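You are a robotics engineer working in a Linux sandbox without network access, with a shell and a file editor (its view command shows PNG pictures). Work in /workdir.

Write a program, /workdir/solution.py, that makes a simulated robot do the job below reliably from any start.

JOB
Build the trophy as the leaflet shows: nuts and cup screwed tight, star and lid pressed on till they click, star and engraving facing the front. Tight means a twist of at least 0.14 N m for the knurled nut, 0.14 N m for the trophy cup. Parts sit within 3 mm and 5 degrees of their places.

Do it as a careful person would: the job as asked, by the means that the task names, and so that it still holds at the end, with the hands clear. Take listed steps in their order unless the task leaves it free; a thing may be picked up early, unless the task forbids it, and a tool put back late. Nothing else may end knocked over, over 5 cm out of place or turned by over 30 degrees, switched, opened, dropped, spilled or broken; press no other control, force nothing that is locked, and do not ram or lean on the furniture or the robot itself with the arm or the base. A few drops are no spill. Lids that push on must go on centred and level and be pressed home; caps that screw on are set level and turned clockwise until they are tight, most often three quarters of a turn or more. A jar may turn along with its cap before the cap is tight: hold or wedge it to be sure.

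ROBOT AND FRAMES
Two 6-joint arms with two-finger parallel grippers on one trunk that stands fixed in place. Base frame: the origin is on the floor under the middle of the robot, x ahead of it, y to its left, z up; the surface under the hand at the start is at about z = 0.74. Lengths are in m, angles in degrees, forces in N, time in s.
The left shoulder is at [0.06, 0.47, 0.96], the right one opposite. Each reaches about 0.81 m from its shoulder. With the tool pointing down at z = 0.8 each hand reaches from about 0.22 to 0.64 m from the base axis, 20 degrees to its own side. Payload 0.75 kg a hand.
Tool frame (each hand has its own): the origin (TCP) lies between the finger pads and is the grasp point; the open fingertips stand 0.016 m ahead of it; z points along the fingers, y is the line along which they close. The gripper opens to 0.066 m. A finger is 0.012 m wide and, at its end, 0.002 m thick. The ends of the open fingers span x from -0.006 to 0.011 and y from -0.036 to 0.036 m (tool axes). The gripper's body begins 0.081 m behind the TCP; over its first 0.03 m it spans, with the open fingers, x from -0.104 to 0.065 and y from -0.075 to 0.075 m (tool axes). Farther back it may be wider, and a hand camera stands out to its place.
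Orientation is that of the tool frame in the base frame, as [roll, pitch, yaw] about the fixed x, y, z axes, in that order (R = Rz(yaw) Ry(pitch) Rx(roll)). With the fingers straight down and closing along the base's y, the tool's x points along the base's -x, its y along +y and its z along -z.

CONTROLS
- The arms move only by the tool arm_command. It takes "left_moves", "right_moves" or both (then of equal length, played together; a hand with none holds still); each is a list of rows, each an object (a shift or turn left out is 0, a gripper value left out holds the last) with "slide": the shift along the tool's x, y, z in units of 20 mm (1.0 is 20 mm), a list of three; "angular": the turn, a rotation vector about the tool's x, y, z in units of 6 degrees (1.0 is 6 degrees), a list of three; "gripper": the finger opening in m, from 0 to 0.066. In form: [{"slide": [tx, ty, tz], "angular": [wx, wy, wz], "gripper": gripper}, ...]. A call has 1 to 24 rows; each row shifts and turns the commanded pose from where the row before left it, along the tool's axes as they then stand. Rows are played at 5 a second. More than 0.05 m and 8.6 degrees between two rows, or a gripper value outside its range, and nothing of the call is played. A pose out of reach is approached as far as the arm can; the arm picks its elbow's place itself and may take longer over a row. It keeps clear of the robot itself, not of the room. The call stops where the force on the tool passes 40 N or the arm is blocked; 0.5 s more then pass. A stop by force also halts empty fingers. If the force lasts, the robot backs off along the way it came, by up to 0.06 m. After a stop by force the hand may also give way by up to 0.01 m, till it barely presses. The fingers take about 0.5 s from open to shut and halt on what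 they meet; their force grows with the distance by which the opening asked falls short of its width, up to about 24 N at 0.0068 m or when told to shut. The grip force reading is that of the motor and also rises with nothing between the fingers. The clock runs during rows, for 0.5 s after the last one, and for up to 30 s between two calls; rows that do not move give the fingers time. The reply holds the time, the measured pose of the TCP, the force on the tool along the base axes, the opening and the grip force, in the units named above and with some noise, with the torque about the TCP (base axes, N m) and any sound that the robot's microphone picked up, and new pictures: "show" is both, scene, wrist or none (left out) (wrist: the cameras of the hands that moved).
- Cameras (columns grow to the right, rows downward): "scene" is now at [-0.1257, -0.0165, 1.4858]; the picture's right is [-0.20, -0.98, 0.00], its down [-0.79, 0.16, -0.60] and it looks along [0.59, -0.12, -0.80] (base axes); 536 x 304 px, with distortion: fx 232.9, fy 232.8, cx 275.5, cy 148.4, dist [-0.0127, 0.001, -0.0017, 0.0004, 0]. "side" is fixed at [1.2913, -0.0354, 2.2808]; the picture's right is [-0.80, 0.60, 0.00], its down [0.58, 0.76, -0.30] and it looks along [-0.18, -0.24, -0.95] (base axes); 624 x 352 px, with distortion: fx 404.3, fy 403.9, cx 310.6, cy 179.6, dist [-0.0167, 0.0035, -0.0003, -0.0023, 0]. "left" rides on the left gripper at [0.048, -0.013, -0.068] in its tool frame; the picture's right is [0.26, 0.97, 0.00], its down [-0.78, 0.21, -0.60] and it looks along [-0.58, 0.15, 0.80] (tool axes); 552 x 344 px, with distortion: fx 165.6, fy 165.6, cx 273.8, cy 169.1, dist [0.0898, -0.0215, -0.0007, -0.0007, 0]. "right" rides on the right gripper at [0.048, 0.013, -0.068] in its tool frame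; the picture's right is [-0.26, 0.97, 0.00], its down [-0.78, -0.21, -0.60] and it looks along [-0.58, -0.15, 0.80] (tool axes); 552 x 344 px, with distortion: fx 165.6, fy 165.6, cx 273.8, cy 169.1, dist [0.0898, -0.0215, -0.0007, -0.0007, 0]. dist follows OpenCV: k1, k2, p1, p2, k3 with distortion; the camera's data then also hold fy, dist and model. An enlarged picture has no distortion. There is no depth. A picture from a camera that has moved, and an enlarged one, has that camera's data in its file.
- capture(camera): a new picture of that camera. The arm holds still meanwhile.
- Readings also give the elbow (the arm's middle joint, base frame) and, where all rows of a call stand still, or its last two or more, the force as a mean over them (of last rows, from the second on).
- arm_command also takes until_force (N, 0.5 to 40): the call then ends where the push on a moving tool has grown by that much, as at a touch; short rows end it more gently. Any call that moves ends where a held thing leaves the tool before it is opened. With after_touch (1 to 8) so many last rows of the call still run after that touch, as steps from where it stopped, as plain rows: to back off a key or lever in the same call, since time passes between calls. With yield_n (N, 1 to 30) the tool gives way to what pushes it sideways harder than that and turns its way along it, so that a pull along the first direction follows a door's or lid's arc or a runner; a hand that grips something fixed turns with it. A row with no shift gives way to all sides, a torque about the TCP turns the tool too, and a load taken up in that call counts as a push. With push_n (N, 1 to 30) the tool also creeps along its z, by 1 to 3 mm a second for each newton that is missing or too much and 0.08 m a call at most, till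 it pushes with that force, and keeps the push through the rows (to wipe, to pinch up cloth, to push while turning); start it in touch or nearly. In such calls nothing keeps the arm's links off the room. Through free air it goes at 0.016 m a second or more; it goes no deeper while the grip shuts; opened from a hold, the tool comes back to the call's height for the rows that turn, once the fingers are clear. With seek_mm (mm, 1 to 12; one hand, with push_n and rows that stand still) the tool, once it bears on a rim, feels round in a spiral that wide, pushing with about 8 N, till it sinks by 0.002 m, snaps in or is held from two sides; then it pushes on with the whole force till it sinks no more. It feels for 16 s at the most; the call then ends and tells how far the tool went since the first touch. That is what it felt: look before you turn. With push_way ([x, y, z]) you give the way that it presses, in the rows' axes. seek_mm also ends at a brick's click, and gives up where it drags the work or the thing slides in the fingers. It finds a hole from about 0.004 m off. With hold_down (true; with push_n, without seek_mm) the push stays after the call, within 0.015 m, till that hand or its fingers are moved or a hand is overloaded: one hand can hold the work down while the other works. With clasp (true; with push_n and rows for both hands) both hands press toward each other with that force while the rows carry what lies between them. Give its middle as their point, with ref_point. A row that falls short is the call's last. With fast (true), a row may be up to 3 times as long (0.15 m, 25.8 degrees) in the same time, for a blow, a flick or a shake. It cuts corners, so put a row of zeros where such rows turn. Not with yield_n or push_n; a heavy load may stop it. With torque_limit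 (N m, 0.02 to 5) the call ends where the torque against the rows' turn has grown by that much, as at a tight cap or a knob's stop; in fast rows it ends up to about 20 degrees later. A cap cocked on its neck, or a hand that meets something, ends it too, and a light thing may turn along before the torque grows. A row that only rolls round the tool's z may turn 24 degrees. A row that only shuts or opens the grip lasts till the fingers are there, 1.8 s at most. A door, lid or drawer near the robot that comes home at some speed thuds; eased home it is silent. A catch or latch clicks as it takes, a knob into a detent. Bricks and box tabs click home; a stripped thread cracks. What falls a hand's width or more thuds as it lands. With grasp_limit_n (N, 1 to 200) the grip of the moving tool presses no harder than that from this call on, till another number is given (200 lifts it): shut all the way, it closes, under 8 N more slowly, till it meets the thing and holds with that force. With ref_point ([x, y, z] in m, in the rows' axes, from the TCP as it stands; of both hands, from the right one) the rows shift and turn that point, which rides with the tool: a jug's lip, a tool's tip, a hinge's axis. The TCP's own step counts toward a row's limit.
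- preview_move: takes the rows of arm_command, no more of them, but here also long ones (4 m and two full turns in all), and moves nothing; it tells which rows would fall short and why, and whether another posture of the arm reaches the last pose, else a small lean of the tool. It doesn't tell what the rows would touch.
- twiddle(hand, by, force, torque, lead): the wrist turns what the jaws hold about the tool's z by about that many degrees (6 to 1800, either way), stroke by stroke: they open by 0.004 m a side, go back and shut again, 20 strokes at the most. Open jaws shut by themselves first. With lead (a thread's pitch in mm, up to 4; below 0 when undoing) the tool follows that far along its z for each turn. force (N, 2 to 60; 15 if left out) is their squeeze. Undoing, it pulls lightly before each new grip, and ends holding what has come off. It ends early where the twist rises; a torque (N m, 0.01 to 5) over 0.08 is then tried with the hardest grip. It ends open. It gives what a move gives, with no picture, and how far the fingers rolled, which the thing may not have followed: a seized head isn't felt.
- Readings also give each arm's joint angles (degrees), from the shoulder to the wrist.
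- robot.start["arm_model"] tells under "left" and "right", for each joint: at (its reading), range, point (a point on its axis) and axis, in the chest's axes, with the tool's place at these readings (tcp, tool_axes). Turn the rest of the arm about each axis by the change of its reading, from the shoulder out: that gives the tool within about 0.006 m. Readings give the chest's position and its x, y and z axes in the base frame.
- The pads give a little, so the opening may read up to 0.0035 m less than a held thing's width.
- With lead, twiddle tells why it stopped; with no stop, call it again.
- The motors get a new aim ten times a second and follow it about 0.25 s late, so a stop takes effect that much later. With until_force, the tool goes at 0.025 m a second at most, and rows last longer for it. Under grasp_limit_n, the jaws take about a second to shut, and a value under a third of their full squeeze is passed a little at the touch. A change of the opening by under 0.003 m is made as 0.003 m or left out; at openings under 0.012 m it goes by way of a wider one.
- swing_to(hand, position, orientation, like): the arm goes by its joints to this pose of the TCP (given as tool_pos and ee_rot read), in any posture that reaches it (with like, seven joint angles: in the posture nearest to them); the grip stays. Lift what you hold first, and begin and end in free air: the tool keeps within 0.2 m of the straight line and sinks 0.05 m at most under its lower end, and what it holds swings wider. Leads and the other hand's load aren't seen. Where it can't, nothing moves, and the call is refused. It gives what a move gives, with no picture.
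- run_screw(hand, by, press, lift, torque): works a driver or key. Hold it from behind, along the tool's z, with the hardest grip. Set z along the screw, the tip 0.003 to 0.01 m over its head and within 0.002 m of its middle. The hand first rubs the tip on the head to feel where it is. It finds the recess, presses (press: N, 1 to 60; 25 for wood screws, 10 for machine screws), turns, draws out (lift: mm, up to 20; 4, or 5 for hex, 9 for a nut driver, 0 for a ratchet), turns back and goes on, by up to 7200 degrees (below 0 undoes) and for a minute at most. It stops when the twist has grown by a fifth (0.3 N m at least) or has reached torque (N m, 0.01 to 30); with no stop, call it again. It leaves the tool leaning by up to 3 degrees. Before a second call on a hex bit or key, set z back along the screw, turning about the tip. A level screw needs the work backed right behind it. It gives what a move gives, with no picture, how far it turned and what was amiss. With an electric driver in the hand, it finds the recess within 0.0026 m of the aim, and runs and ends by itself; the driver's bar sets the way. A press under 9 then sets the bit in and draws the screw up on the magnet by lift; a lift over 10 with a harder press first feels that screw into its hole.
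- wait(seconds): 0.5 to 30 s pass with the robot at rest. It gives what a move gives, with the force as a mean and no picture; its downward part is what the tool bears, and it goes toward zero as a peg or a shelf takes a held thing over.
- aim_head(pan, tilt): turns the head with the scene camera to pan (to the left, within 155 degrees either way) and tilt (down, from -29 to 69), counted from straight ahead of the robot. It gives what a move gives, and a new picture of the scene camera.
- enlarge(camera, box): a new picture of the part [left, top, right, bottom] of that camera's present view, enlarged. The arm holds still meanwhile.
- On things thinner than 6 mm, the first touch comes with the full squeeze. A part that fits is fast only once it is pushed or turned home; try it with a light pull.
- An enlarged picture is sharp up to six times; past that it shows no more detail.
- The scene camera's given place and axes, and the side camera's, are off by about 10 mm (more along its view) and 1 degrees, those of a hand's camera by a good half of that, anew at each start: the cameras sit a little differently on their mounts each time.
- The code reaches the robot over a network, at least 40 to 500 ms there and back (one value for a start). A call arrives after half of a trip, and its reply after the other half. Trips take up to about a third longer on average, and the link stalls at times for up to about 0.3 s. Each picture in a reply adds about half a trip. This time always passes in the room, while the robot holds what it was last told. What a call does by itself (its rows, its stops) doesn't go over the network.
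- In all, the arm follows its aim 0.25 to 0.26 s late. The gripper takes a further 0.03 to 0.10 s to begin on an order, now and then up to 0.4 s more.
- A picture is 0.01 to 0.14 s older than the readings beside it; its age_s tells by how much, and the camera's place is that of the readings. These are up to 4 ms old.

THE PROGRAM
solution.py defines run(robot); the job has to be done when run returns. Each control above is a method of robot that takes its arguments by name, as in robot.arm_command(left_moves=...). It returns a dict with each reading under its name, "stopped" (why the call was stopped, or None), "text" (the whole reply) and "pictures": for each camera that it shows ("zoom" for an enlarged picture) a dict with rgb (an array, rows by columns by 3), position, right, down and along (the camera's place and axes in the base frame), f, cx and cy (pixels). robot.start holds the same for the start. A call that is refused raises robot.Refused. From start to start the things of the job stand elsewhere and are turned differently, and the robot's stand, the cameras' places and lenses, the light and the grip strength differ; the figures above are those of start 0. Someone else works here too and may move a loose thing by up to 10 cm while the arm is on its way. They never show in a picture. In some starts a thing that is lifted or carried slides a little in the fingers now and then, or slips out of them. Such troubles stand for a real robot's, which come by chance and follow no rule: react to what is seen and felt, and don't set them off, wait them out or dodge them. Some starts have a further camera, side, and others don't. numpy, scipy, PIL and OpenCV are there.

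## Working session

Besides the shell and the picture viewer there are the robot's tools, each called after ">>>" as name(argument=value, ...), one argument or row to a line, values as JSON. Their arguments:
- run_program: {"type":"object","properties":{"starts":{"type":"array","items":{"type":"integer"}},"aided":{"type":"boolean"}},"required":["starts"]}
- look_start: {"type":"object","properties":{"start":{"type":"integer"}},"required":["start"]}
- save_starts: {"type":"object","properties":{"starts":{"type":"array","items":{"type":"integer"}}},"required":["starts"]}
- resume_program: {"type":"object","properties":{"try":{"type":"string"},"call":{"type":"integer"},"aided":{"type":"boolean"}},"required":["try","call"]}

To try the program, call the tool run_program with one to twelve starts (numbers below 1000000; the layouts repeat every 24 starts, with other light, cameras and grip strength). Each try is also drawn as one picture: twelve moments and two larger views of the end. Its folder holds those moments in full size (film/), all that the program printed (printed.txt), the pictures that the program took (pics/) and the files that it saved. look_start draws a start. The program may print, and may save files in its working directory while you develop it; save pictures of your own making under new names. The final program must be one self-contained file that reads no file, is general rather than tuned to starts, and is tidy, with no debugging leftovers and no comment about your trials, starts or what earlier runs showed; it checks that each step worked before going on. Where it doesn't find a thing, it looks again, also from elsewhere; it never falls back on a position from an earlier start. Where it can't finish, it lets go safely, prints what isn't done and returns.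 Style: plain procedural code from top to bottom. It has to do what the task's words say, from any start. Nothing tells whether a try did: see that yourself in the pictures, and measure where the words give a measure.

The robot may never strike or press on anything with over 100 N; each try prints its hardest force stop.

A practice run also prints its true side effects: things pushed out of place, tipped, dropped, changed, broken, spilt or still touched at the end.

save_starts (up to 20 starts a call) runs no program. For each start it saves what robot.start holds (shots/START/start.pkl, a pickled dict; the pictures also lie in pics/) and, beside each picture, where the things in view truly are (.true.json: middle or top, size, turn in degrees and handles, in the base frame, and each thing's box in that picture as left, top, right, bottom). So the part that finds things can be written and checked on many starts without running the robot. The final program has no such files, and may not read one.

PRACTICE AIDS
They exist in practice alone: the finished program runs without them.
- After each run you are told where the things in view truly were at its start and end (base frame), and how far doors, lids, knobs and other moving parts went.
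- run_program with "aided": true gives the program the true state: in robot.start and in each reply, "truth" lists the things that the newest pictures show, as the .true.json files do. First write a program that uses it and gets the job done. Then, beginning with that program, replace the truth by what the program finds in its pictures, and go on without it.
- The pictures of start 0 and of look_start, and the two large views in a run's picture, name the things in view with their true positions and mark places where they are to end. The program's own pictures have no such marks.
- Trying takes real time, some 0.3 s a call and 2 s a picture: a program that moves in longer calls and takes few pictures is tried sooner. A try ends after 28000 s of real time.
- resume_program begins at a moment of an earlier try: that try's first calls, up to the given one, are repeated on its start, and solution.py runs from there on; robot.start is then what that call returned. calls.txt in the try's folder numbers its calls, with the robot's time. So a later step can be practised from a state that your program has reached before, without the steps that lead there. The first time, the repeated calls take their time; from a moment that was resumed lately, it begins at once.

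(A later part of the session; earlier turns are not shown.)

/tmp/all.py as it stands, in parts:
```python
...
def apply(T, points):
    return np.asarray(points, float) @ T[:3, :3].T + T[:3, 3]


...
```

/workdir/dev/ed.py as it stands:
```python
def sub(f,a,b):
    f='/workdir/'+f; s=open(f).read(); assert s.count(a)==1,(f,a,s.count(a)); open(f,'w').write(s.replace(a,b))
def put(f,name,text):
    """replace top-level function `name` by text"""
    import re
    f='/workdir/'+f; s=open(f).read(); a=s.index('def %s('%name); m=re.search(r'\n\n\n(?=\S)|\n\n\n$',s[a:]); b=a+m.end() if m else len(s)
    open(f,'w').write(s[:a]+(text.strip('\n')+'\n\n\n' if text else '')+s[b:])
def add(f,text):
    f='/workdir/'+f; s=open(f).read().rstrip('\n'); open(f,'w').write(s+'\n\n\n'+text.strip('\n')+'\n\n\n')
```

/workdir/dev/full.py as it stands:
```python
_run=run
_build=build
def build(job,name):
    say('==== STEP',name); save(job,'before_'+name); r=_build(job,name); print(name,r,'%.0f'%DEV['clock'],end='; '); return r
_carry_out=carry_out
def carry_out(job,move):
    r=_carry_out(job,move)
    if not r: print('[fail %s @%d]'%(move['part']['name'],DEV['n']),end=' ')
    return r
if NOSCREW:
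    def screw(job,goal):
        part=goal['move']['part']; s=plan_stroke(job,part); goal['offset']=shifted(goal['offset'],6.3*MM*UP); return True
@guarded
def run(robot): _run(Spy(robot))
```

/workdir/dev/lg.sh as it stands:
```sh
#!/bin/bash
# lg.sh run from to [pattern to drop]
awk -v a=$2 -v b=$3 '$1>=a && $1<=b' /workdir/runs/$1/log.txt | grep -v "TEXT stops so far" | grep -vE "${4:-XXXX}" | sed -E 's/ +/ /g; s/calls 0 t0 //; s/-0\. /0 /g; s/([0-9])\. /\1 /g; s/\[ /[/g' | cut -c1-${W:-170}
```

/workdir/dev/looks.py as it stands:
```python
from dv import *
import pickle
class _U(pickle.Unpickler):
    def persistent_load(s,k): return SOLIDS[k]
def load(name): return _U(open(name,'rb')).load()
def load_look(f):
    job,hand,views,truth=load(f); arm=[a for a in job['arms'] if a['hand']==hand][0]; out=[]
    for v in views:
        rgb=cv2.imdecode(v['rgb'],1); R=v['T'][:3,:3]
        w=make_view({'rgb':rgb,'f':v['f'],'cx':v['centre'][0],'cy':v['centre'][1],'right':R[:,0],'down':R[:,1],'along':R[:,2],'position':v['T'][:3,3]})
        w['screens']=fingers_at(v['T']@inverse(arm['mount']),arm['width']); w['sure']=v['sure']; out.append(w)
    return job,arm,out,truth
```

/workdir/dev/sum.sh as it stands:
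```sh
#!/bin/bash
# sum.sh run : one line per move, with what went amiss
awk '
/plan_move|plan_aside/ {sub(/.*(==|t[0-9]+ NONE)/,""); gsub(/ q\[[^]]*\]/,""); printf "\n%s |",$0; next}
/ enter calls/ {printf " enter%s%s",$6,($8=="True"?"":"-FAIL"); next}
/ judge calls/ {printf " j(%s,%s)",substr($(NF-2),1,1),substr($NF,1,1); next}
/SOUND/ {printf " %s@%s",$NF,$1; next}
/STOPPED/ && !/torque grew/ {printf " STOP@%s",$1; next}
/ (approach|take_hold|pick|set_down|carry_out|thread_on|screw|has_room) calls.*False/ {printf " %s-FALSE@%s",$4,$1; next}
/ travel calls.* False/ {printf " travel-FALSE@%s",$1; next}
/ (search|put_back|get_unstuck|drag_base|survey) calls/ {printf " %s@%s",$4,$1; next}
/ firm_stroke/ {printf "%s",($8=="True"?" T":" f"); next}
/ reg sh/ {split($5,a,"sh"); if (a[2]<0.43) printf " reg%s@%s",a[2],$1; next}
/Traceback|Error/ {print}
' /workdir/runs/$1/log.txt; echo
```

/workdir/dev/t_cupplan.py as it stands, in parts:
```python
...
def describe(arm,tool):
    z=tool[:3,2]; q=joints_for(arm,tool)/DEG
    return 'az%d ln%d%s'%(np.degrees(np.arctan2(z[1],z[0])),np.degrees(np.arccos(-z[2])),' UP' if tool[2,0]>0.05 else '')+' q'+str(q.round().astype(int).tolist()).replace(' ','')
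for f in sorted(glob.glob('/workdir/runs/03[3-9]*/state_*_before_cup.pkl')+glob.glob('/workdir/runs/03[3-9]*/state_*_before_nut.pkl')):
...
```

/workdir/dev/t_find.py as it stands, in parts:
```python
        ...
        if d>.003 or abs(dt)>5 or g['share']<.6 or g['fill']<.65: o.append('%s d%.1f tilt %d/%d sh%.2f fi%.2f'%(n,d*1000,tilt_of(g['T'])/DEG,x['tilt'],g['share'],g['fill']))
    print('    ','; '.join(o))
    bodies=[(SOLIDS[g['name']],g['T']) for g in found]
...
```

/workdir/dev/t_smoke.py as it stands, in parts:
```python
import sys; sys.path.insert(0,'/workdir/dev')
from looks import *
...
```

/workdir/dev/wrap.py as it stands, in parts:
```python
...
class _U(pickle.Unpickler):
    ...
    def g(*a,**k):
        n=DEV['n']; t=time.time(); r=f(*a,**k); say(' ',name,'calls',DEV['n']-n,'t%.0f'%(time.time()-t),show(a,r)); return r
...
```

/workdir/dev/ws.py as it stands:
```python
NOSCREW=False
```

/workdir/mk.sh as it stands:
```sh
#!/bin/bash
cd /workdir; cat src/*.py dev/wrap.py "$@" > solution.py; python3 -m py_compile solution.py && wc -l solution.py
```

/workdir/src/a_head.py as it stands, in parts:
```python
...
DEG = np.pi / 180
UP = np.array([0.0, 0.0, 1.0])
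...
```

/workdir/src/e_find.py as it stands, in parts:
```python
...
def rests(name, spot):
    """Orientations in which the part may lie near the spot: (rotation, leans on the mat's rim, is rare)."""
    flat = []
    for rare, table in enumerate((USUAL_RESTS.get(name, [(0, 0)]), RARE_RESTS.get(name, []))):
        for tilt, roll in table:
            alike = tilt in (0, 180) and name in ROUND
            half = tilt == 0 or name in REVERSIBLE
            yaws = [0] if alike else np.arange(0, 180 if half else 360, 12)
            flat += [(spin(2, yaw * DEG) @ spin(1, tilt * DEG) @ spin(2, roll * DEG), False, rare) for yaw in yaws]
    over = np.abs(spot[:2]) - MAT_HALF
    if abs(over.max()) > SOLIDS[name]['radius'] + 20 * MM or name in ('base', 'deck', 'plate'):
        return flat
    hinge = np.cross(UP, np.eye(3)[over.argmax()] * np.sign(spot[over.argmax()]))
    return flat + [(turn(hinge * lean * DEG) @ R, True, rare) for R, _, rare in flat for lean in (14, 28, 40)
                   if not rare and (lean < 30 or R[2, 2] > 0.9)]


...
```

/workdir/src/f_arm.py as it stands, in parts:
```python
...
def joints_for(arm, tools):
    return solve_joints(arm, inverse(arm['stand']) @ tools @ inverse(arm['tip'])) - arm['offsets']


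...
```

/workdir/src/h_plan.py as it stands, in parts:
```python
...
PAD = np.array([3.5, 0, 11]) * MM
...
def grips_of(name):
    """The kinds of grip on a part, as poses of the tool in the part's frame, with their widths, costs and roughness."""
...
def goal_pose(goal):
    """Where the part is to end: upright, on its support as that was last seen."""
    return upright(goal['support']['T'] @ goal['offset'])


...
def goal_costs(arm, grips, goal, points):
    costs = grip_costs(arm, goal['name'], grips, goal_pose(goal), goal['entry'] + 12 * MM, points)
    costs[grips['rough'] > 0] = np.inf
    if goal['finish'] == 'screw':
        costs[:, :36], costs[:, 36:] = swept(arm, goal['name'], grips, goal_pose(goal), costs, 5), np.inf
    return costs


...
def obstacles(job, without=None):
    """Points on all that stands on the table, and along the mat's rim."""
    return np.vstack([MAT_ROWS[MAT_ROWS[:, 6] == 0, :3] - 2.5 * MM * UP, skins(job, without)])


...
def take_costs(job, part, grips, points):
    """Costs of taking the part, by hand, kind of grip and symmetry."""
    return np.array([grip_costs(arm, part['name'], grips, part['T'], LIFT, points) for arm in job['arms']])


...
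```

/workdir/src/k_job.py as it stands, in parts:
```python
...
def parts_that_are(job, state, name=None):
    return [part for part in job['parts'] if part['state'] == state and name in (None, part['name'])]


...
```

```bash
cd /workdir; dev/sum.sh 040_start51; dev/sum.sh 040_start28; grep -n "STEP plate" runs/040_start28/log.txt; W=170 dev/lg.sh 040_start28 200 241 "base_from_head" | tail -40
```

```text
 survey@11
 ASIDE foot left 8.9 az10 ln27 -> az-130 ln27 [-315.  150.] |
 star left 4.5 h10 az144 ln31 UP -> az-18 ln64  | approach-FALSE@68 pick-FALSE@68 survey@76 carry_out-FALSE@76
 star left 5.1 h10 az78 ln54 -> az17 ln48 UP  | enter4 j(T,F) j(F,F) j(T,F) j(F,F) snap@136 j(F,T)
 foot left 3.6 h7 az44 ln31 -> az-75 ln32  | enter5 j(T,T)
 foot left 3.3 h7 az-89 ln31 -> az-80 ln32  | enter3 j(T,T)
 tall column right 2.8 h35 az-32 ln36 -> az49 ln36  | enter4 j(T,T)
 tall column left 2.2 h35 az-130 ln11 -> az-40 ln12  | enter4 j(T,T)
 plate left 2.4 h23 az-89 ln12 -> az-90 ln12  | enter14 j(T,T)
 deck left 2.2 h38 az-30 ln24 -> az-33 ln24  | enter7 j(T,T)
 nut right 3.4 h9 az101 ln36 -> az69 ln36  | enter6 j(F,F) f T T
 nut left 2.6 h9 az-100 ln12 -> az-11 ln12  | enter4 j(F,F) T T
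 riser right 4.2 h7 az5 ln44 -> az49 ln44  | enter5 j(T,T)
 short column right 3.0 h18 az86 ln39 UP -> az49 ln48  | enter3 j(T,T)
 collar right 2.8 h7 az-7 ln48 -> az55 ln48  | enter6 j(T,T)
 cup right 4.2 h53 az2 ln55 -> az70 ln56  | enter3 j(F,F) T T
 lid right 3.4 h28 az62 ln55 -> az40 ln56  | enter6 snap@689 j(F,T)
 survey@11
 star left 13.4 h10 az-29 ln41 -> az4 ln40 RELAY [-289.   45.] t100 rough0 |
 star right 4.7 h10 az8 ln47 -> az18 ln56 UP  | enter5 j(T,F) j(F,F) snap@108 j(F,T)
 foot left 3.7 h7 az-96 ln35 -> az-44 ln36  | enter4 j(F,T)
 foot right 3.4 h7 az-65 ln32 -> az90 ln32  | enter4 j(T,T)
 tall column left 2.7 h35 az4 ln36 -> az-49 ln36  | enter6 j(T,T)
 tall column right 2.3 h35 az143 ln15 -> az40 ln16  | enter5 j(T,T)
 | survey@221 search@221 get_unstuck@221
 |
 ASIDE collar right 6.5 az-61 ln8 -> az-135 ln7 [-235. -385.] | get_unstuck@240
 | get_unstuck@240
 | get_unstuck@240
 | get_unstuck@240
368: 213   420   762 ==== STEP plate
 227 468 851 glide calls 1 t3 left [0.1 0.8 -0.1 0 0 -0.1]
 227 468 851 settle True left [0.1 0.8 -0.1 0 0 -0.1]
 228 469 854 set_grip calls 1 t3 0.0 -> 35.7
 228 469 854 take_hold calls 5 t9 -> True
 229 471 858 glide calls 1 t4 left [0.5 0.6 -0.8 0.1 0 -0.1]
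 229 471 858 pick calls 8 t46 -> True
 229 471 858 has_room -> True
 230 475 864 travel calls 1 t6 right True left [-1.7 0.8 -1.3 0.3 0.2 0.2] drift [0.3 0.2 1.1]
 231 475 865 reg sh0.57 n22 su2 corr [-0.2 0.8 -0.2 0.1 0 0 ] sd [0.15 0.19 0.23] tries 100 t0.0
 231 475 865 fit measure_held collar sh0.87 n107 su1 moved [-0.5 -0.3 0.3 0.4 0.2 0 ] at [-238.8 -383.6 28.7] tilt 1.0 t0.0
 231 475 865 fit measure_held collar sh0.87 n107 su0 moved [-0.5 -0.3 0.3 0.5 0.3 0 ] at [-238.8 -383.6 28.7] tilt 1.2 t0.1
 231 475 865 fit measure_held collar sh0.86 n107 su1 moved [-0.5 -0.4 0.3 0.1 0 0 ] at [-238.7 -383.6 28.7] tilt 0.6 t0.0
 232 478 868 glide calls 1 t3 left [0.2 1 0.2 0.4 0.1 0 ]
 233 479 870 steer calls 1 t2 at [1.2 1.5 0.8 0.4 -0.2 -0.1] w [1.2 1.5 5.3 -0.05 0.35 -0.07]
 234 480 871 steer calls 1 t2 at [1 0.7 0.8 0.4 -0.2 -0.2] w [2.3 0.7 0.7 0.07 -0.28 -0.08]
 235 481 873 steer calls 1 t2 at [0.8 0.7 0.7 0.4 -0.2 -0.2] w [1.5 0.2 0.1 0.08 -0.3 0.03]
 235 481 873 settle calls 3 t5 True left [0.8 0.7 0.7 0.4 -0.2 -0.2]
 236 482 875 steer calls 1 t2 at [0.6 0.9 0.2 0.3 -0.1 -0.3] w [-2 -0.8 6 -0.08 0.39 -0.07]
 236 482 875 lower calls 5 t10 at [0.6 0.9 0.2 0.3 -0.1 -0.3]
 238 484 879 set_grip calls 1 t2 49.7 -> 49.6
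 239 486 881 glide calls 1 t2 left [-1.3 0.5 -2 0 0.2 0 ]
 240 486 882 reg sh0.78 n38 su2 corr [0.2 -0.1 0.7 0 0.1 0 ] sd [0.21 0.21 0.19] tries 100 t0.0
 240 486 882 fit locate collar sh0.91 n131 su1 moved [-0.9 1.3 0.5 -0.4 0.6 -0.4] at [-235.9 -383.8 0.5] tilt 0.7 t0.0
 240 486 882 fit locate collar sh0.88 n131 su0 moved [-0.2 -0.1 0.1 0 0 0 ] at [-236 -383.8 0.1] tilt 0.0 t0.0
 240 486 882 set_down calls 11 t24 -> True
 240 486 882 carry_out calls 19 t71 -> True
 240 486 882 set_aside calls 19 t102 
 240 486 882 get_unstuck calls 19 t103 
 240 486 883 plan_move calls 0 t1 NONE
 240 486 884 plan_clearing plate None
 240 486 884 get_unstuck calls 0 t1 
 240 486 885 plan_move calls 0 t1 NONE
 240 486 885 plan_clearing plate None
 240 486 886 get_unstuck calls 0 t1 
 240 486 886 plan_move calls 0 t1 NONE
 240 486 887 plan_clearing plate None
 240 486 887 get_unstuck calls 0 t1 
 240 486 887 build calls 27 t125 -> False
 241 497 896 travel calls 1 t9 right True left [0.2 -1.4 -0.9 0.1 0.4 -0.4] drift [0.3 0.3 1.3]
 241 497 896 end
```

View /workdir/runs/040_start28/film.png

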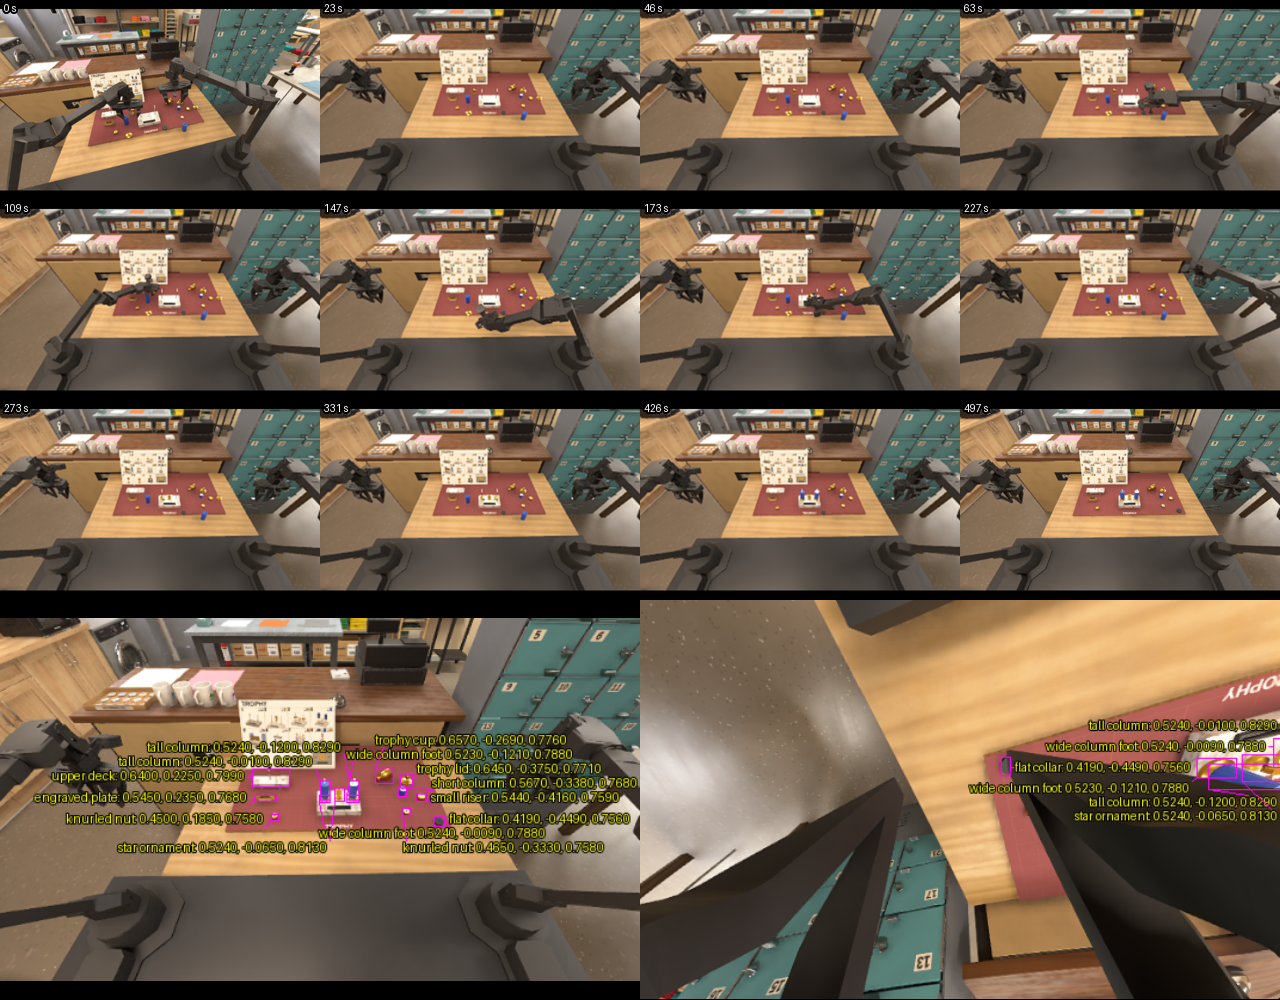

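```bash
cd /workdir && cat > dev/t_pl.py <<'E'
from looks import *
def describe(arm,tool):
    z=tool[:3,2]; q=joints_for(arm,tool)/DEG
    return 'az%d ln%d%s'%(np.degrees(np.arctan2(z[1],z[0])),np.degrees(np.arccos(-z[2])),' UP' if tool[2,0]>0.05 else '')+' q'+str(q.round().astype(int).tolist()).replace(' ','')
for f in sorted(glob.glob('/workdir/runs/0[34]*/state_*_before_plate.pkl')):
    job,_,_=load(f); 
    if 'play' not in job['goals'][0]: continue
    part=parts_that_are(job,'loose','plate')[0]; goal=[g for g in job['goals'] if g['name']=='plate'][0]
    grips=grips_of('plate'); points=obstacles(job,part)
    takes=take_costs(job,part,grips,points); ends=np.array([goal_costs(a,grips,goal,points) for a in job['arms']])
    tot=takes.min(2)+ends.min(2)+grips['costs']
    print(f.split('/')[-2],(part['T'][:3,3]*1000).round(),'takes',takes.min((1,2)),np.isfinite(takes).sum((1,2)),'ends',ends.min((1,2)),np.isfinite(ends).sum((1,2)),'both',tot.min(1),np.isfinite(tot).sum(1),'stand',job['arms'][0]['stand'][:3,3])
    if 'start28' in f:
        print(part['T'])
        for h,a in enumerate(job['arms']):
            print(' takes',[describe(a,part['T']@grips['tools'][k]) for k in np.argsort(takes[h,:,0])[:4] if np.isfinite(takes[h,k,0])])
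            print(' ends',[(describe(a,goal_pose(goal)@grips['tools'][k]),round(apply(grips['tools'][k],PAD)[1]*1000)) for k in np.argsort(ends[h,:,0])[:6] if np.isfinite(ends[h,k,0])])
E
./py dev/t_pl.py; cat src/c_models.py | grep -n -i -A6 "plate"
```

```text
039_start26 [-112.  299.    0.] takes [1.1 inf] [281   0] ends [1.32 1.49] [33 24] both [3.3 inf] [31  0] stand [-0.65  0.01 -0.75]
039_start27 [-113.  298.   -0.] takes [1.09  inf] [293   0] ends [1.15 1.59] [95 23] both [2.41  inf] [91  0] stand [-0.65 -0.09 -0.75]
040_start28 [-112.  299.    0.] takes [1.16  inf] [246   0] ends [1.47 1.11] [23 96] both [inf inf] [0 0] stand [-0.67  0.07 -0.75]
[[-1.   -0.07 -0.   -0.11]
 [ 0.07 -1.    0.    0.3 ]
 [-0.    0.    1.    0.  ]
 [ 0.    0.    0.    1.  ]]
 takes ['az-93 ln20 q[-15,44,77,-26,56,87]', 'az-93 ln16 q[-16,44,76,-21,57,83]', 'az-93 ln24 q[-13,45,78,-31,56,92]', 'az-93 ln16 UP q[-16,45,76,-21,57,-96]']
 ends [('az-89 ln60 UP q[-37,55,71,-84,44,-72]', 30), ('az-89 ln56 UP q[-38,54,70,-76,43,-79]', 30), ('az-89 ln52 UP q[-38,53,68,-68,42,-87]', 30), ('az-89 ln48 UP q[-39,53,66,-60,42,-95]', 30), ('az-89 ln60 q[-37,54,71,-84,43,107]', 30), ('az-89 ln52 q[-39,53,68,-68,42,92]', 30)]
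 takes []
 ends [('az90 ln60 UP q[26,43,97,87,49,46]', -30), ('az90 ln24 q[40,45,72,24,47,-65]', 15), ('az90 ln32 q[39,45,74,35,42,-75]', 30), ('az90 ln20 UP q[41,45,70,18,51,119]', 15), ('az90 ln28 q[40,46,71,29,45,-68]', 30), ('az90 ln20 q[41,46,68,18,51,-60]', 15)]
040_start51 [-110.  300.    0.] takes [1.09  inf] [296   0] ends [1.16 1.68] [100  16] both [2.42  inf] [96  0] stand [-0.66 -0.09 -0.75]
19:    'plate': joined(block((-2, 2), (-40, 40), (0, 32), 2.0)),
20-    'star': star_solid(),
21-    'foot': joined(lathe([(23, 0), (23, 7.5), (18.3, 12)], [(3.4, 12), (5.1, 0)])),
22-    'tall column': joined(lathe([(17.2, 0), (17.2, 70)], [(5, 0), (5, 70)])),
23-    'short column': joined(lathe([(13.2, 0), (13.2, 32)], [(5, 0), (5, 32)])),
24-    'nut': joined(lathe([(12.1, 0), (12.1, 13)], [(4.1, 0), (4.1, 13)])),
25-    'riser': joined(lathe([(18, 0), (18, 7.8), (14.2, 14)], [(3.4, 14), (5.1, 0)])),
--
36:SUPPORTS = {'plate': joined(block((-11, 11), (-24, 24), (0, 7.5))),
37-            'deck': joined(block((-31, 31), (-43, -34), (-8, -0.5)), block((-31, 31), (34, 43), (-8, -0.5)))}
38-PITCH = 0.001
39-
40-
41-def hull_solid(*clouds):
42-    pieces = [convex_piece(np.array(c, float) * MM) for c in clouds]
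```

```bash
cd /workdir && cat > /tmp/e.py <<'E'
import sys; sys.path.insert(0,'/workdir/dev')
from ed import *
sub('src/e_find.py','''    """Orientations in which the part may lie near the spot: (rotation, leans on the mat's rim, is rare)."""
''','''    """Orientations in which the part may lie near the spot: (rotation, leans on the mat's rim, is rare).

    The base and the plate stand with their fronts toward the robot."""
''')
sub('src/e_find.py','np.arange(0, 180 if half else 360, 12)','np.arange(-84, 96 if half else 276, 12)')
E
./py /tmp/e.py; sed -i "s|    print('    ','; '.join(o))|    print('    ','; '.join(o),'\| yaws',[(g['name'],round(np.degrees(np.arctan2(g['T'][1,0],g['T'][0,0])))) for g in found if g['name'] in ('base','plate','deck')])|" dev/t_find.py; ./py dev/t_find.py 2>&1 | grep -v leaf | cut -c1-200; ./py - <<'E'
import json,glob
for f in sorted(glob.glob('/workdir/shots/*/pics/*scene*.true.json'),key=lambda f:int(f.split('/')[3])):
    d=json.load(open(f)); th=d if isinstance(d,list) else d.get('things',d)
    print(f.split('/')[3],[ (t['name'][:8],round(t['yaw'])) for t in th if any(k in t['name'] for k in('plate','base'))],end='; ')
E
```

```text
     nut d1.2 tilt 0/0 sh0.81 fi0.60; star d0.3 tilt 98/100 sh0.92 fi0.65; foot d2.6 tilt 29/21 sh0.93 fi0.91 | yaws [('base', 0), ('deck', 0), ('plate', 0)]
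      | yaws [('base', 0), ('deck', 1), ('plate', 0)]
     star d4.2 tilt 92/90 sh0.91 fi0.64 | yaws [('base', 0), ('deck', 0), ('plate', -1)]
     nut d1.0 tilt 0/0 sh0.83 fi0.62 | yaws [('base', 0), ('deck', 0), ('plate', -1)]
      | yaws [('base', 0), ('deck', 0), ('plate', -1)]
     collar d3.2 tilt 31/31 sh0.94 fi0.78 | yaws [('base', 0), ('deck', 0), ('plate', 0)]
     collar d1.0 tilt 0/0 sh0.90 fi0.65 | yaws [('base', 0), ('deck', 0), ('plate', -1)]
     nut d1.4 tilt 0/0 sh0.79 fi0.64; nut d1.6 tilt 0/0 sh0.77 fi0.60 | yaws [('base', 0), ('deck', 0), ('plate', -3)]
      | yaws [('base', 0), ('deck', 0), ('plate', -5)]
     nut d1.0 tilt 0/0 sh0.79 fi0.53 | yaws [('base', 0), ('deck', 0), ('plate', -1)]
     collar d0.4 tilt 0/0 sh0.90 fi0.64 | yaws [('base', 0), ('deck', 0), ('plate', -1)]
      | yaws [('base', 0), ('deck', 0), ('plate', -2)]
0 [('engraved', -90), ('trophy b', -90)]; 1 [('engraved', -90), ('trophy b', -90)]; 2 [('engraved', -90), ('trophy b', -90)]; 3 [('engraved', -90), ('trophy b', -90)]; 4 [('engraved', -90), ('trophy b', -90)]; 5 [('engraved', -90), ('trophy b', -90)]; 6 [('engraved', -90), ('trophy b', -90)]; 7 [('engraved', -90), ('trophy b', -90)]; 8 [('engraved', -90), ('trophy b', -90)]; 9 [('engraved', -90), ('trophy b', -90)]; 10 [('engraved', -90), ('trophy b', -90)]; 11 [('engraved', -90), ('trophy b', -90)]; 12 [('engraved', -90), ('trophy b', -90)]; 13 [('engraved', -90), ('trophy b', -90)]; 14 [('engraved', -90), ('trophy b', -90)]; 15 [('engraved', -90), ('trophy b', -90)]; 16 [('engraved', -90), ('trophy b', -90)]; 17 [('engraved', -90), ('trophy b', -90)]; 18 [('engraved', -90), ('trophy b', -90)]; 19 [('engraved', -90), ('trophy b', -90)]; 
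```

```bash
cd /workdir && awk 'length>120' src/*.py; ./mk.sh dev/ws.py dev/full.py && ./py dev/t_smoke.py | grep -v -e unref -e "UNDEFINED top"
```

```text
2462 solution.py
unused set()
[-60.19  15.52  63.77  -0.05 101.43 -60.2 ] [0. 0. 0. 0. 0. 0.]
6.320886508072731 12
[ 0.   -0.    0.01] 1040
```

>>> run_program(
  starts=[52,31],
  aided=false,
)

```text
start 52: the program ran to its end; ended at 1391 s after 714 calls; force stops 0; side effects: none; picture: runs/041_start52/film.png
truly, at the start (base frame, m): wide column foot middle [0.406, 0.095, 0.758], turned 46.0 degrees; tall column middle [0.518, 0.107, 0.787], turned -168.0 degrees; wide column foot middle [0.553, -0.492, 0.758], turned -113.0 degrees; tall column middle [0.36, -0.31, 0.775], turned 174.0 degrees; upper deck middle [0.64, 0.225, 0.799], turned -90.0 degrees; small riser middle [0.544, -0.416, 0.759], turned 28.0 degrees; short column middle [0.567, -0.338, 0.768], turned -128.0 degrees; flat collar middle [0.406, -0.17, 0.756], turned -140.0 degrees; engraved plate middle [0.545, 0.235, 0.768], turned -90.0 degrees; knurled nut middle [0.45, 0.185, 0.758], turned -90.0 degrees; knurled nut middle [0.465, -0.333, 0.758], turned 165.0 degrees; star ornament middle [0.616, 0.058, 0.761], turned -95.0 degrees; trophy cup middle [0.654, -0.271, 0.776], turned 115.0 degrees; trophy lid middle [0.645, -0.375, 0.771], turned -90.0 degrees; trophy base middle [0.51, -0.065, 0.821], turned -90.0 degrees; red job board middle [0.655, -0.065, 0.75], turned -90.0 degrees
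truly, at the end (base frame, m): wide column foot middle [0.529, -0.007, 0.788], turned -4.0 degrees; tall column middle [0.529, -0.007, 0.829], turned 132.0 degrees; wide column foot middle [0.531, -0.119, 0.788], turned 46.0 degrees; tall column middle [0.53, -0.119, 0.829], turned 95.0 degrees; upper deck middle [0.53, -0.062, 0.903], turned -88.0 degrees; small riser middle [0.53, -0.063, 0.885], turned 24.0 degrees; short column middle [0.53, -0.062, 0.908], turned -155.0 degrees; flat collar middle [0.53, -0.062, 0.928], turned -47.0 degrees; engraved plate middle [0.475, -0.064, 0.798], turned -90.0 degrees; knurled nut middle [0.53, -0.008, 0.884], turned 110.0 degrees; knurled nut middle [0.53, -0.12, 0.884], turned 104.0 degrees; star ornament middle [0.53, -0.064, 0.813], turned 90.0 degrees; trophy cup middle [0.53, -0.062, 0.965], turned -26.0 degrees; trophy lid middle [0.53, -0.062, 1.011], turned -33.0 degrees
star True 264; foot True 370; tall column True 462; plate True 501; deck True 533; nut True 983; riser True 1021; short column True 1057; collar True 1096; cup True 1341; [fail lid @690] lid True 1386; The trophy is built.

start 31: the program ran to its end; ended at 1592 s after 729 calls; force stops 0; side effects: none; picture: runs/041_start31/film.png
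truly, at the start (base frame, m): wide column foot middle [0.509, 0.471, 0.758], turned -96.0 degrees; tall column middle [0.358, 0.092, 0.775], turned -56.0 degrees; wide column foot middle [0.396, -0.085, 0.758], turned 111.0 degrees; tall column middle [0.55, -0.297, 0.787], turned -114.0 degrees; upper deck middle [0.64, 0.375, 0.799], turned -90.0 degrees; small riser middle [0.585, -0.243, 0.759], turned 179.0 degrees; short column middle [0.616, 0.106, 0.768], turned -76.0 degrees; flat collar middle [0.65, -0.298, 0.756], turned -64.0 degrees; engraved plate middle [0.545, 0.385, 0.768], turned -90.0 degrees; knurled nut middle [0.45, 0.335, 0.758], turned -90.0 degrees; knurled nut middle [0.45, -0.165, 0.758], turned -90.0 degrees; star ornament middle [0.581, 0.23, 0.761], turned -64.0 degrees; trophy cup middle [0.653, -0.128, 0.776], turned -173.0 degrees; trophy lid middle [0.653, -0.212, 0.771], turned -81.0 degrees; trophy base middle [0.51, 0.085, 0.821], turned -90.0 degrees; red job board middle [0.655, 0.085, 0.75], turned -90.0 degrees
truly, at the end (base frame, m): wide column foot middle [0.536, 0.143, 0.788], turned -115.0 degrees; tall column middle [0.536, 0.142, 0.829], turned -96.0 degrees; wide column foot middle [0.524, 0.03, 0.788], turned 47.0 degrees; tall column middle [0.523, 0.03, 0.829], turned -151.0 degrees; upper deck middle [0.529, 0.087, 0.903], turned -96.0 degrees; small riser middle [0.528, 0.086, 0.885], turned 154.0 degrees; short column middle [0.529, 0.086, 0.908], turned -77.0 degrees; flat collar middle [0.528, 0.086, 0.928], turned -59.0 degrees; engraved plate middle [0.476, 0.093, 0.798], turned -96.0 degrees; knurled nut middle [0.536, 0.142, 0.884], turned 161.0 degrees; knurled nut middle [0.524, 0.031, 0.884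], turned 28.0 degrees; star ornament middle [0.53, 0.086, 0.813], turned 84.0 degrees; trophy cup middle [0.529, 0.087, 0.965], turned -59.0 degrees; trophy lid middle [0.529, 0.087, 1.011], turned -86.0 degrees
star True 287; foot True 401; tall column True 513; plate True 549; deck True 594; nut True 1032; riser True 1078; short column True 1134; collar True 1182; cup True 1537; lid True 1584; The trophy is built.
```

```bash
cd /workdir; dev/sum.sh 041_start52; dev/sum.sh 041_start31; grep -E "base_from_head calls|firm_stroke|height_on_place (calls.*)?cup|twist|plan_stroke" runs/041_start31/log.txt | awk '$1>590' | sed -E 's/ +/ /g; s/calls [0-9] t[0-9]+ //; s/TRUE \[\]//' | cut -c1-140 | tail -52
```

```text
 survey@11
 star left 13.5 h10 az-21 ln41 -> az-22 ln43 RELAY [-320.   30.] t100 rough0 |
 star right 4.9 h10 az-21 ln47 -> az18 ln55 UP  | enter5 j(T,F) j(F,F) j(T,F) j(F,F) snap@138 j(F,T)
 foot right 3.4 h7 az-66 ln31 -> az90 ln31  | enter6 j(F,T)
 foot left 3.7 h7 az5 ln35 -> az-44 ln35  | enter7 j(T,T)
 tall column left 2.7 h35 az6 ln36 -> az-49 ln35  | enter3 j(T,T)
 tall column right 2.3 h35 az139 ln15 -> az60 ln15  | enter3 j(T,T)
 plate left 4.9 h23 az-90 ln52 -> az-89 ln51  | enter6 j(T,T)
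 deck left 2.8 h38 az-52 ln44 -> az-53 ln43  | enter3 j(T,T)
 nut left 3.4 h9 az-99 ln36 -> az-19 ln35  | enter6 j(F,F) f f f f T T
 nut right 2.6 h9 az-82 ln11 -> az59 ln11  | enter4 j(F,F) f f T T
 riser right 3.2 h7 az77 ln27 -> az70 ln27  | enter4 j(T,T)
 short column right 2.4 h18 az66 ln19 -> az41 ln19  | enter5 j(T,T)
 collar right 2.3 h7 az-52 ln24 -> az41 ln23  | enter3 j(T,T)
 cup right 5.1 h54 az29 ln14 -> az21 ln76 UP  | enter6 j(F,F) f f f T T
 lid right 2.6 h28 az41 ln27 -> az41 ln28  | approach-FALSE@682 pick-FALSE@682 survey@690 carry_out-FALSE@690
 lid right 2.6 h28 az-29 ln40 -> az31 ln40  | enter5 snap@709 j(F,T)
 survey@11
 ASIDE short column left 7.4 az-44 ln32 -> az-130 ln32 [-315.  150.] |
 star left 5.1 h10 az7 ln51 -> az18 ln52 UP  | enter7 j(T,F) j(F,F) j(F,F) j(F,F) snap@134 j(F,T)
 foot left 3.3 h7 az-67 ln31 -> az-79 ln32  | enter7 j(T,T)
 foot right 3.8 h7 az102 ln36 -> az45 ln36  | enter6 j(T,T)
 tall column right 2.8 h35 az81 ln35 -> az50 ln36  | enter5 j(T,T)
 tall column left 2.2 h35 az-4 ln8 -> az-39 ln8  | enter3 j(T,T)
 plate left 2.4 h22 az-90 ln8 -> az-89 ln8  | enter5 j(T,T)
 deck left 2.1 h38 az-24 ln20 -> az-25 ln20  | enter6 j(T,T)
 nut right 3.4 h9 az99 ln36 -> az70 ln36  | enter4 j(F,F) f T T
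 nut left 2.3 h9 az-131 ln0 -> az-89 ln0  | enter4 j(F,F) f T T
 riser right 4.0 h7 az65 ln44 -> az50 ln44  | enter4 j(T,T)
 short column left 2.3 h18 az-139 ln23 -> az-50 ln24  | enter6 j(T,T)
 collar right 3.0 h7 az49 ln48 -> az55 ln48  | enter5 j(T,T)
 cup right 10.1 h54 az25 ln41 -> az104 ln39 RELAY [-350.  -62.] t78 rough0 |
 cup left 2.5 h54 az-92 ln50 UP -> az-19 ln28  | enter6 j(F,F) f f f T f T T
 lid right 3.6 h28 az60 ln55 -> az54 ln56  | enter5 snap@722 j(F,T)
 592 1284 2468 twist True 50 moved [ 0.3 0.2 0.1 -0. 0. -50.1] width 51.5 w [-19.3 12. -1.1 0.08 -0.57 0.17]
 596 1289 2480 height_on_place cup 6.68 at [ 0.5 0.9 6.7 -0. -0. -0.1] 
 597 1289 2482 base_from_head base [-143.8 0. ] yaw -0.0 (known [-144.1 -0.2] -0.4) 
 597 1289 2483 plan_stroke == stroke left az9 ln44 q[-52,35,60,42,66,-73] 110 cost 4.4
 599 1296 2491 height_on_place cup 6.46 at [ 0.4 0.6 6.5 -0. -0. 0. ] 
 611 1333 2578 base_from_head base [-143.9 0.1] yaw 0.1 (known [-144.1 -0.2] -0.4) 
 612 1333 2580 height_on_place cup 5.29 at [ 0. 0.8 5.3 -0. -0. 0. ] 
 621 1364 2658 base_from_head base [-143.8 0.2] yaw -0.2 (known [-144.1 -0.2] -0.4) 
 622 1364 2659 height_on_place cup 4.08 at [ 0.5 0.7 4.1 -0. -0. 0. ] 
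 631 1395 2739 base_from_head base [-143.8 0.2] yaw -0.2 (known [-144.1 -0.2] -0.4) 
 632 1395 2740 height_on_place cup 2.62 at [ 0.7 0.5 2.6 -0. -0. 0.1] 
 641 1426 2821 base_from_head base [-142.1 0.7] yaw -0.9 (known [-144.1 -0.2] -0.4) 
 642 1426 2822 height_on_place cup 1.82 at [-0.5 0.4 1.8 -0. -0. 0. ] 
 645 1436 2847 base_from_head base [-141.9 0.7] yaw -0.9 (known [-142.1 0.7] -0.9) 
 646 1436 2848 height_on_place cup 1.5 at [-0.7 0.4 1.5 0. -0. 0.1] 
 649 1445 2874 base_from_head base [-141.8 0.7] yaw -0.9 (known [-142.1 0.7] -0.9) 
 650 1445 2875 height_on_place cup 1.04 at [-0.4 0.5 1. 0. -0. 0.1] 
 653 1454 2900 twist True 110 moved [ 0.3 -2. 0.1 0. -0.2 -109.8] width 52.2 w [-17.6 6.6 -0.9 -0.06 -0.37 0.28]
 654 1457 2908 firm_stroke False [-0. -1.4 -1.7 0. 0. -0.1]
 655 1457 2910 base_from_head base [-141.9 0.7] yaw -0.9 (known [-142.1 0.7] -0.9) 
 656 1457 2911 height_on_place cup 0.61 at [-0.7 0.6 0.6 -0. -0. 0.1] 
 659 1468 2952 twist True 110 moved [ 0.7 -1.6 -0.3 -0.3 -0.2 -109.7] width 53.3 w [-18.3 6.8 -0.5 0.04 -0.37 0.31]
 660 1472 2960 firm_stroke False [ 1.1 0.2 0.4 -0.1 -0.1 0.1]
 661 1472 2961 base_from_head base [-142.2 0.7] yaw -0.9 (known [-142.1 0.7] -0.9) 
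 662 1472 2963 height_on_place cup 0.41 at [-0.7 0.3 0.4 -0. -0. 0.1] 
 664 1482 2997 twist True 110 moved [ 0.3 -1.3 -0.2 -0.1 -0.4 -109.7] width 52.6 w [-18.1 7.7 -0.8 -0.01 -0.31 0.3 ]
 665 1485 3006 firm_stroke False [-0.5 0. 2. 0. 0. -0.1]
 666 1485 3007 base_from_head base [-142.3 0.8] yaw -0.9 (known [-142.1 0.7] -0.9) 
 667 1485 3008 height_on_place cup 0.05 at [-0.6 0.5 0. -0. -0. 0.1] 
 672 1495 3037 twist False 110 moved [ 0. 0. 0.2 0. -0.1 -46.5] width 51.8 w [-4.4 2.2 -5.5 -0.1 -0.33 0.11]
 673 1497 3043 twist True 7 moved [-0.5 -0.7 -0.3 0.1 0.2 -7.1] width 51.8 w [-12.7 5.8 0.7 -0.07 -0.59 0.24]
 674 1500 3053 firm_stroke True [ 1.6 3.3 -1. 0.2 0.2 -0.1]
 675 1500 3054 base_from_head base [-142.9 0.3] yaw -1.5 (known [-142.1 0.7] -0.9) 
 676 1500 3055 height_on_place cup 0.24 at [-1. 0.2 0.2 -0. -0. 0.2] 
 680 1512 3088 twist True 110 moved [ 7.9 11.8 -1.6 -0. 1.2 -108.3] width 51.1 w [-21. 16.3 -0.3 -0.06 -0.38 0.53]
 681 1515 3092 firm_stroke False [ 0.2 0.2 -0.8 0.1 0.2 -0. ]
 682 1515 3093 base_from_head base [-140.3 2.9] yaw -3.5 (known [-142.9 0.3] -1.5) 
 683 1515 3095 height_on_place cup 0.02 at [ 1.6 0. 0. -0. -0. 0.2] 
 688 1522 3109 twist False 110 moved [-0.7 0.1 -0.2 -0.2 0.1 -1. ] width 52.7 w [ 3.9 -9.6 4.4 0.45 0.03 0.64]
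 689 1523 3117 twist True 7 moved [ 0.8 0. -0.3 -1. 0.1 -5.9] width 53.5 w [ 14.5 -19.4 2.2 0.36 0.12 0.85]
 690 1525 3121 firm_stroke True [ 0.5 -0.4 0.5 0.2 0.1 -0.1]
 691 1525 3122 base_from_head base [-138.1 3.1] yaw -5.7 (known [-140.3 2.9] -3.5) 
 692 1525 3124 height_on_place cup -0.13 at [-0.6 0.3 -0.1 -0. -0. 0.1] 
 695 1530 3136 twist False 110 moved [ 0.1 0.3 0.2 -0.2 0.4 -1.1] width 52.6 w [ 3.9 -5.8 -0.9 0.41 0.19 0.4 ]
 696 1531 3142 twist True 7 moved [-1. 0.1 -0.2 -1. 0.1 -5.6] width 53.1 w [ 11.8 -18.1 3.7 0.42 0.1 0.88]
 697 1533 3147 firm_stroke True [-0.9 0.2 -1.2 0. 0. 0.3]
 698 1533 3148 base_from_head base [-138.1 3.1] yaw -6.1 (known [-138.1 3.1] -5.7) 
 699 1533 3149 height_on_place cup 0.02 at [-0.7 0.2 0. -0. -0. 0.1] 
 709 1559 3184 base_from_head base [-138.4 3.1] yaw -6.2 (known [-138.1 3.1] -5.7) 
```

```bash
cd /workdir && W=170 dev/lg.sh 041_start52 676 695 "base_from_head" | head -30
```

```text
 676 1338 3055 firm_stroke calls 7 t24 True [0.7 0.5 0.6 0.3 0 0 ]
 678 1338 3057 fit <genexpr> cup sh0.82 n230 su0 moved [-0.2 0.2 0.4 -0.4 0 0 ] at [-125.5 2.9 180.1] tilt 0.4 t0.0
 678 1338 3057 height_on_place cup 0.08 at [-1.2 0.7 0.1 0 0 -0.1] TRUE []
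 679 1341 3060 glide calls 1 t3 left [0.3 1.2 0.6 0.1 -0.1 -0.1]
 679 1341 3060 screw calls 95 t543 -> True
 679 1341 3060 finish calls 96 t544 
 679 1341 3060 build calls 124 t633 -> True
 679 1341 3060 ==== STEP lid
 679 1341 3062 plan_move calls 0 t1 == lid right 2.6 h28 az41 ln27 q[4,45,78,27,35,-57] -> az41 ln28 q[42,35,48,-1,66,-2] 
 680 1347 3069 travel calls 1 t7 right True left [0.3 -1.1 -1 0 0 0.2] drift [0.3 -0.6 0.5]
 681 1347 3070 reg sh0.83 n52 su4 corr [0.4 0.2 -0.1 0 -0.3 0 ] sd [0.11 0.13 0.17] tries 100 t0.0
 681 1347 3070 fit locate lid sh0.02 n154 su1 moved [2.6 -0.8 0 0 0 0 ] at [-7.4 -310.5 0.1] tilt 0.6 t0.0
 682 1347 3071 reg sh0.79 n139 su0 corr [0 -0.1 -0.1 0 0 0.1] sd [0.11 0.13 0.11] tries 100 t0.0
 682 1347 3071 approach calls 3 t10 -> False
 682 1347 3071 pick calls 3 t10 -> False
 683 1351 3076 travel calls 1 t5 right True left [1.2 -1.9 -0.5 -0.1 0.2 -0.1] drift [0.2 -0.4 0.4]
 690 1351 3082 survey calls 8 t11 
 690 1351 3082 carry_out calls 11 t20 -> False
 690 1351 3083 plan_move calls 0 t1 == lid right 2.6 h28 az-29 ln40 q[29,50,72,-51,44,90] -> az31 ln40 q[44,26,68,-12,45,16] 
 691 1359 3089 travel calls 1 t6 right True left [1.4 0 1.5 -0.1 0 0 ] drift [-0.1 -0.4 0.4]
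 692 1359 3090 reg sh0.77 n137 su3 corr [-0.8 0.1 0 0 -0.1 0 ] sd [0.1 0.12 0.1 ] tries 100 t0.0
 692 1359 3090 fit locate lid sh0.84 n116 su1 moved [-0.3 0.6 0.6 0.3 0.6 0.2] at [-14.3 -215.2 0.7] tilt 0.3 t0.0
 692 1359 3090 fit locate lid sh0.83 n116 su0 moved [0.2 -0.2 0 0 0 0 ] at [-14 -215.4 0 ] tilt 0.0 t0.0
 692 1359 3090 has_room -> True
 692 1359 3090 approach calls 2 t7 -> True
 693 1362 3093 glide calls 1 t3 left [0.5 0.6 0.6 0.3 -0.1 0.1]
 693 1362 3093 settle True left [0.5 0.6 0.6 0.3 -0.1 0.1]
 694 1364 3095 glide calls 1 t2 left [-0.2 -0.1 -0.3 0.1 0.1 0 ]
 694 1364 3095 settle True left [-0.2 -0.1 -0.3 0.1 0.1 0 ]
 695 1365 3097 set_grip calls 1 t2 0.0 -> 14.6
```

>>> run_program(
  starts=[35,37],
  aided=false,
)

```text
start 35: the program ran to its end; ended at 1644 s after 840 calls; force stops 0; side effects: none; picture: runs/042_start35/film.png
truly, at the start (base frame, m): wide column foot middle [0.318, 0.087, 0.746], turned 115.0 degrees; tall column middle [0.41, 0.166, 0.787], turned 126.0 degrees; wide column foot middle [0.611, 0.036, 0.758], turned -91.0 degrees; tall column middle [0.372, -0.269, 0.775], turned 107.0 degrees; upper deck middle [0.64, 0.275, 0.799], turned -90.0 degrees; small riser middle [0.455, -0.398, 0.759], turned 133.0 degrees; short column middle [0.361, -0.099, 0.756], turned -17.0 degrees; flat collar middle [0.556, -0.412, 0.756], turned -115.0 degrees; engraved plate middle [0.545, 0.285, 0.768], turned -90.0 degrees; knurled nut middle [0.45, 0.235, 0.758], turned -90.0 degrees; knurled nut middle [0.431, -0.284, 0.758], turned 80.0 degrees; star ornament middle [0.638, 0.119, 0.761], turned 171.0 degrees; trophy cup middle [0.656, -0.229, 0.776], turned -123.0 degrees; trophy lid middle [0.645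, -0.325, 0.771], turned -90.0 degrees; trophy base middle [0.51, -0.015, 0.821], turned -90.0 degrees
truly, at the end (base frame, m): wide column foot middle [0.522, -0.07, 0.788], turned 97.0 degrees; tall column middle [0.522, 0.042, 0.829], turned 64.0 degrees; wide column foot middle [0.522, 0.041, 0.788], turned 68.0 degrees; tall column middle [0.523, -0.069, 0.829], turned 48.0 degrees; upper deck middle [0.523, -0.013, 0.903], turned -89.0 degrees; small riser middle [0.523, -0.013, 0.885], turned 99.0 degrees; short column middle [0.524, -0.013, 0.908], turned 29.0 degrees; flat collar middle [0.524, -0.013, 0.928], turned -137.0 degrees; engraved plate middle [0.468, -0.014, 0.798], turned -90.0 degrees; knurled nut middle [0.523, 0.042, 0.884], turned 147.0 degrees; knurled nut middle [0.523, -0.07, 0.884], turned 35.0 degrees; star ornament middle [0.523, -0.014, 0.813], turned 89.0 degrees; trophy cup middle [0.523, -0.013, 0.965], turned 100.0 degrees; trophy lid middle [0.523, -0.013, 1.011], turned -26.0 degrees
star True 372; foot True 484; tall column True 588; plate True 686; deck True 727; nut True 1170; riser True 1204; short column True 1240; collar True 1280; [fail cup @670] cup True 1600; lid True 1637; The trophy is built.

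start 37: the program ran to its end; ended at 1566 s after 735 calls; force stops 0; side effects: none; picture: runs/042_start37/film.png
truly, at the start (base frame, m): wide column foot middle [0.396, 0.056, 0.758], turned -77.0 degrees; tall column middle [0.504, -0.04, 0.787], turned 1.0 degrees; wide column foot middle [0.604, -0.296, 0.758], turned 164.0 degrees; tall column middle [0.437, -0.045, 0.787], turned -95.0 degrees; upper deck middle [0.64, 0.375, 0.799], turned -90.0 degrees; small riser middle [0.432, -0.308, 0.759], turned 176.0 degrees; short column middle [0.48, -0.291, 0.768], turned -78.0 degrees; flat collar middle [0.556, -0.181, 0.756], turned 151.0 degrees; engraved plate middle [0.545, 0.385, 0.768], turned -90.0 degrees; knurled nut middle [0.449, 0.293, 0.758], turned -89.0 degrees; knurled nut middle [0.43, -0.176, 0.758], turned 136.0 degrees; star ornament middle [0.521, 0.475, 0.761], turned -166.0 degrees; trophy cup middle [0.646, -0.127, 0.776], turned 112.0 degrees; trophy lid middle [0.645, -0.225, 0.771], turned -90.0 degrees; trophy base middle [0.51, 0.085, 0.821], turned -90.0 degrees
truly, at the end (base frame, m): wide column foot middle [0.53, 0.139, 0.788], turned -162.0 degrees; tall column middle [0.525, 0.025, 0.829], turned 36.0 degrees; wide column foot middle [0.525, 0.026, 0.788], turned 144.0 degrees; tall column middle [0.531, 0.137, 0.829], turned -115.0 degrees; upper deck middle [0.529, 0.082, 0.903], turned -92.0 degrees; small riser middle [0.528, 0.081, 0.885], turned -95.0 degrees; short column middle [0.528, 0.082, 0.908], turned -95.0 degrees; flat collar middle [0.528, 0.082, 0.928], turned 136.0 degrees; engraved plate middle [0.474, 0.084, 0.798], turned -93.0 degrees; knurled nut middle [0.531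, 0.138, 0.884], turned -39.0 degrees; knurled nut middle [0.525, 0.026, 0.884], turned -120.0 degrees; star ornament middle [0.528, 0.082, 0.813], turned 86.0 degrees; trophy cup middle [0.529, 0.082, 0.965], turned -25.0 degrees; trophy lid middle [0.529, 0.082, 1.011], turned -94.0 degrees
star True 225; foot True 336; tall column True 464; plate True 545; deck True 591; nut True 1037; riser True 1085; short column True 1128; collar True 1170; cup True 1508; lid True 1558; The trophy is built.
```

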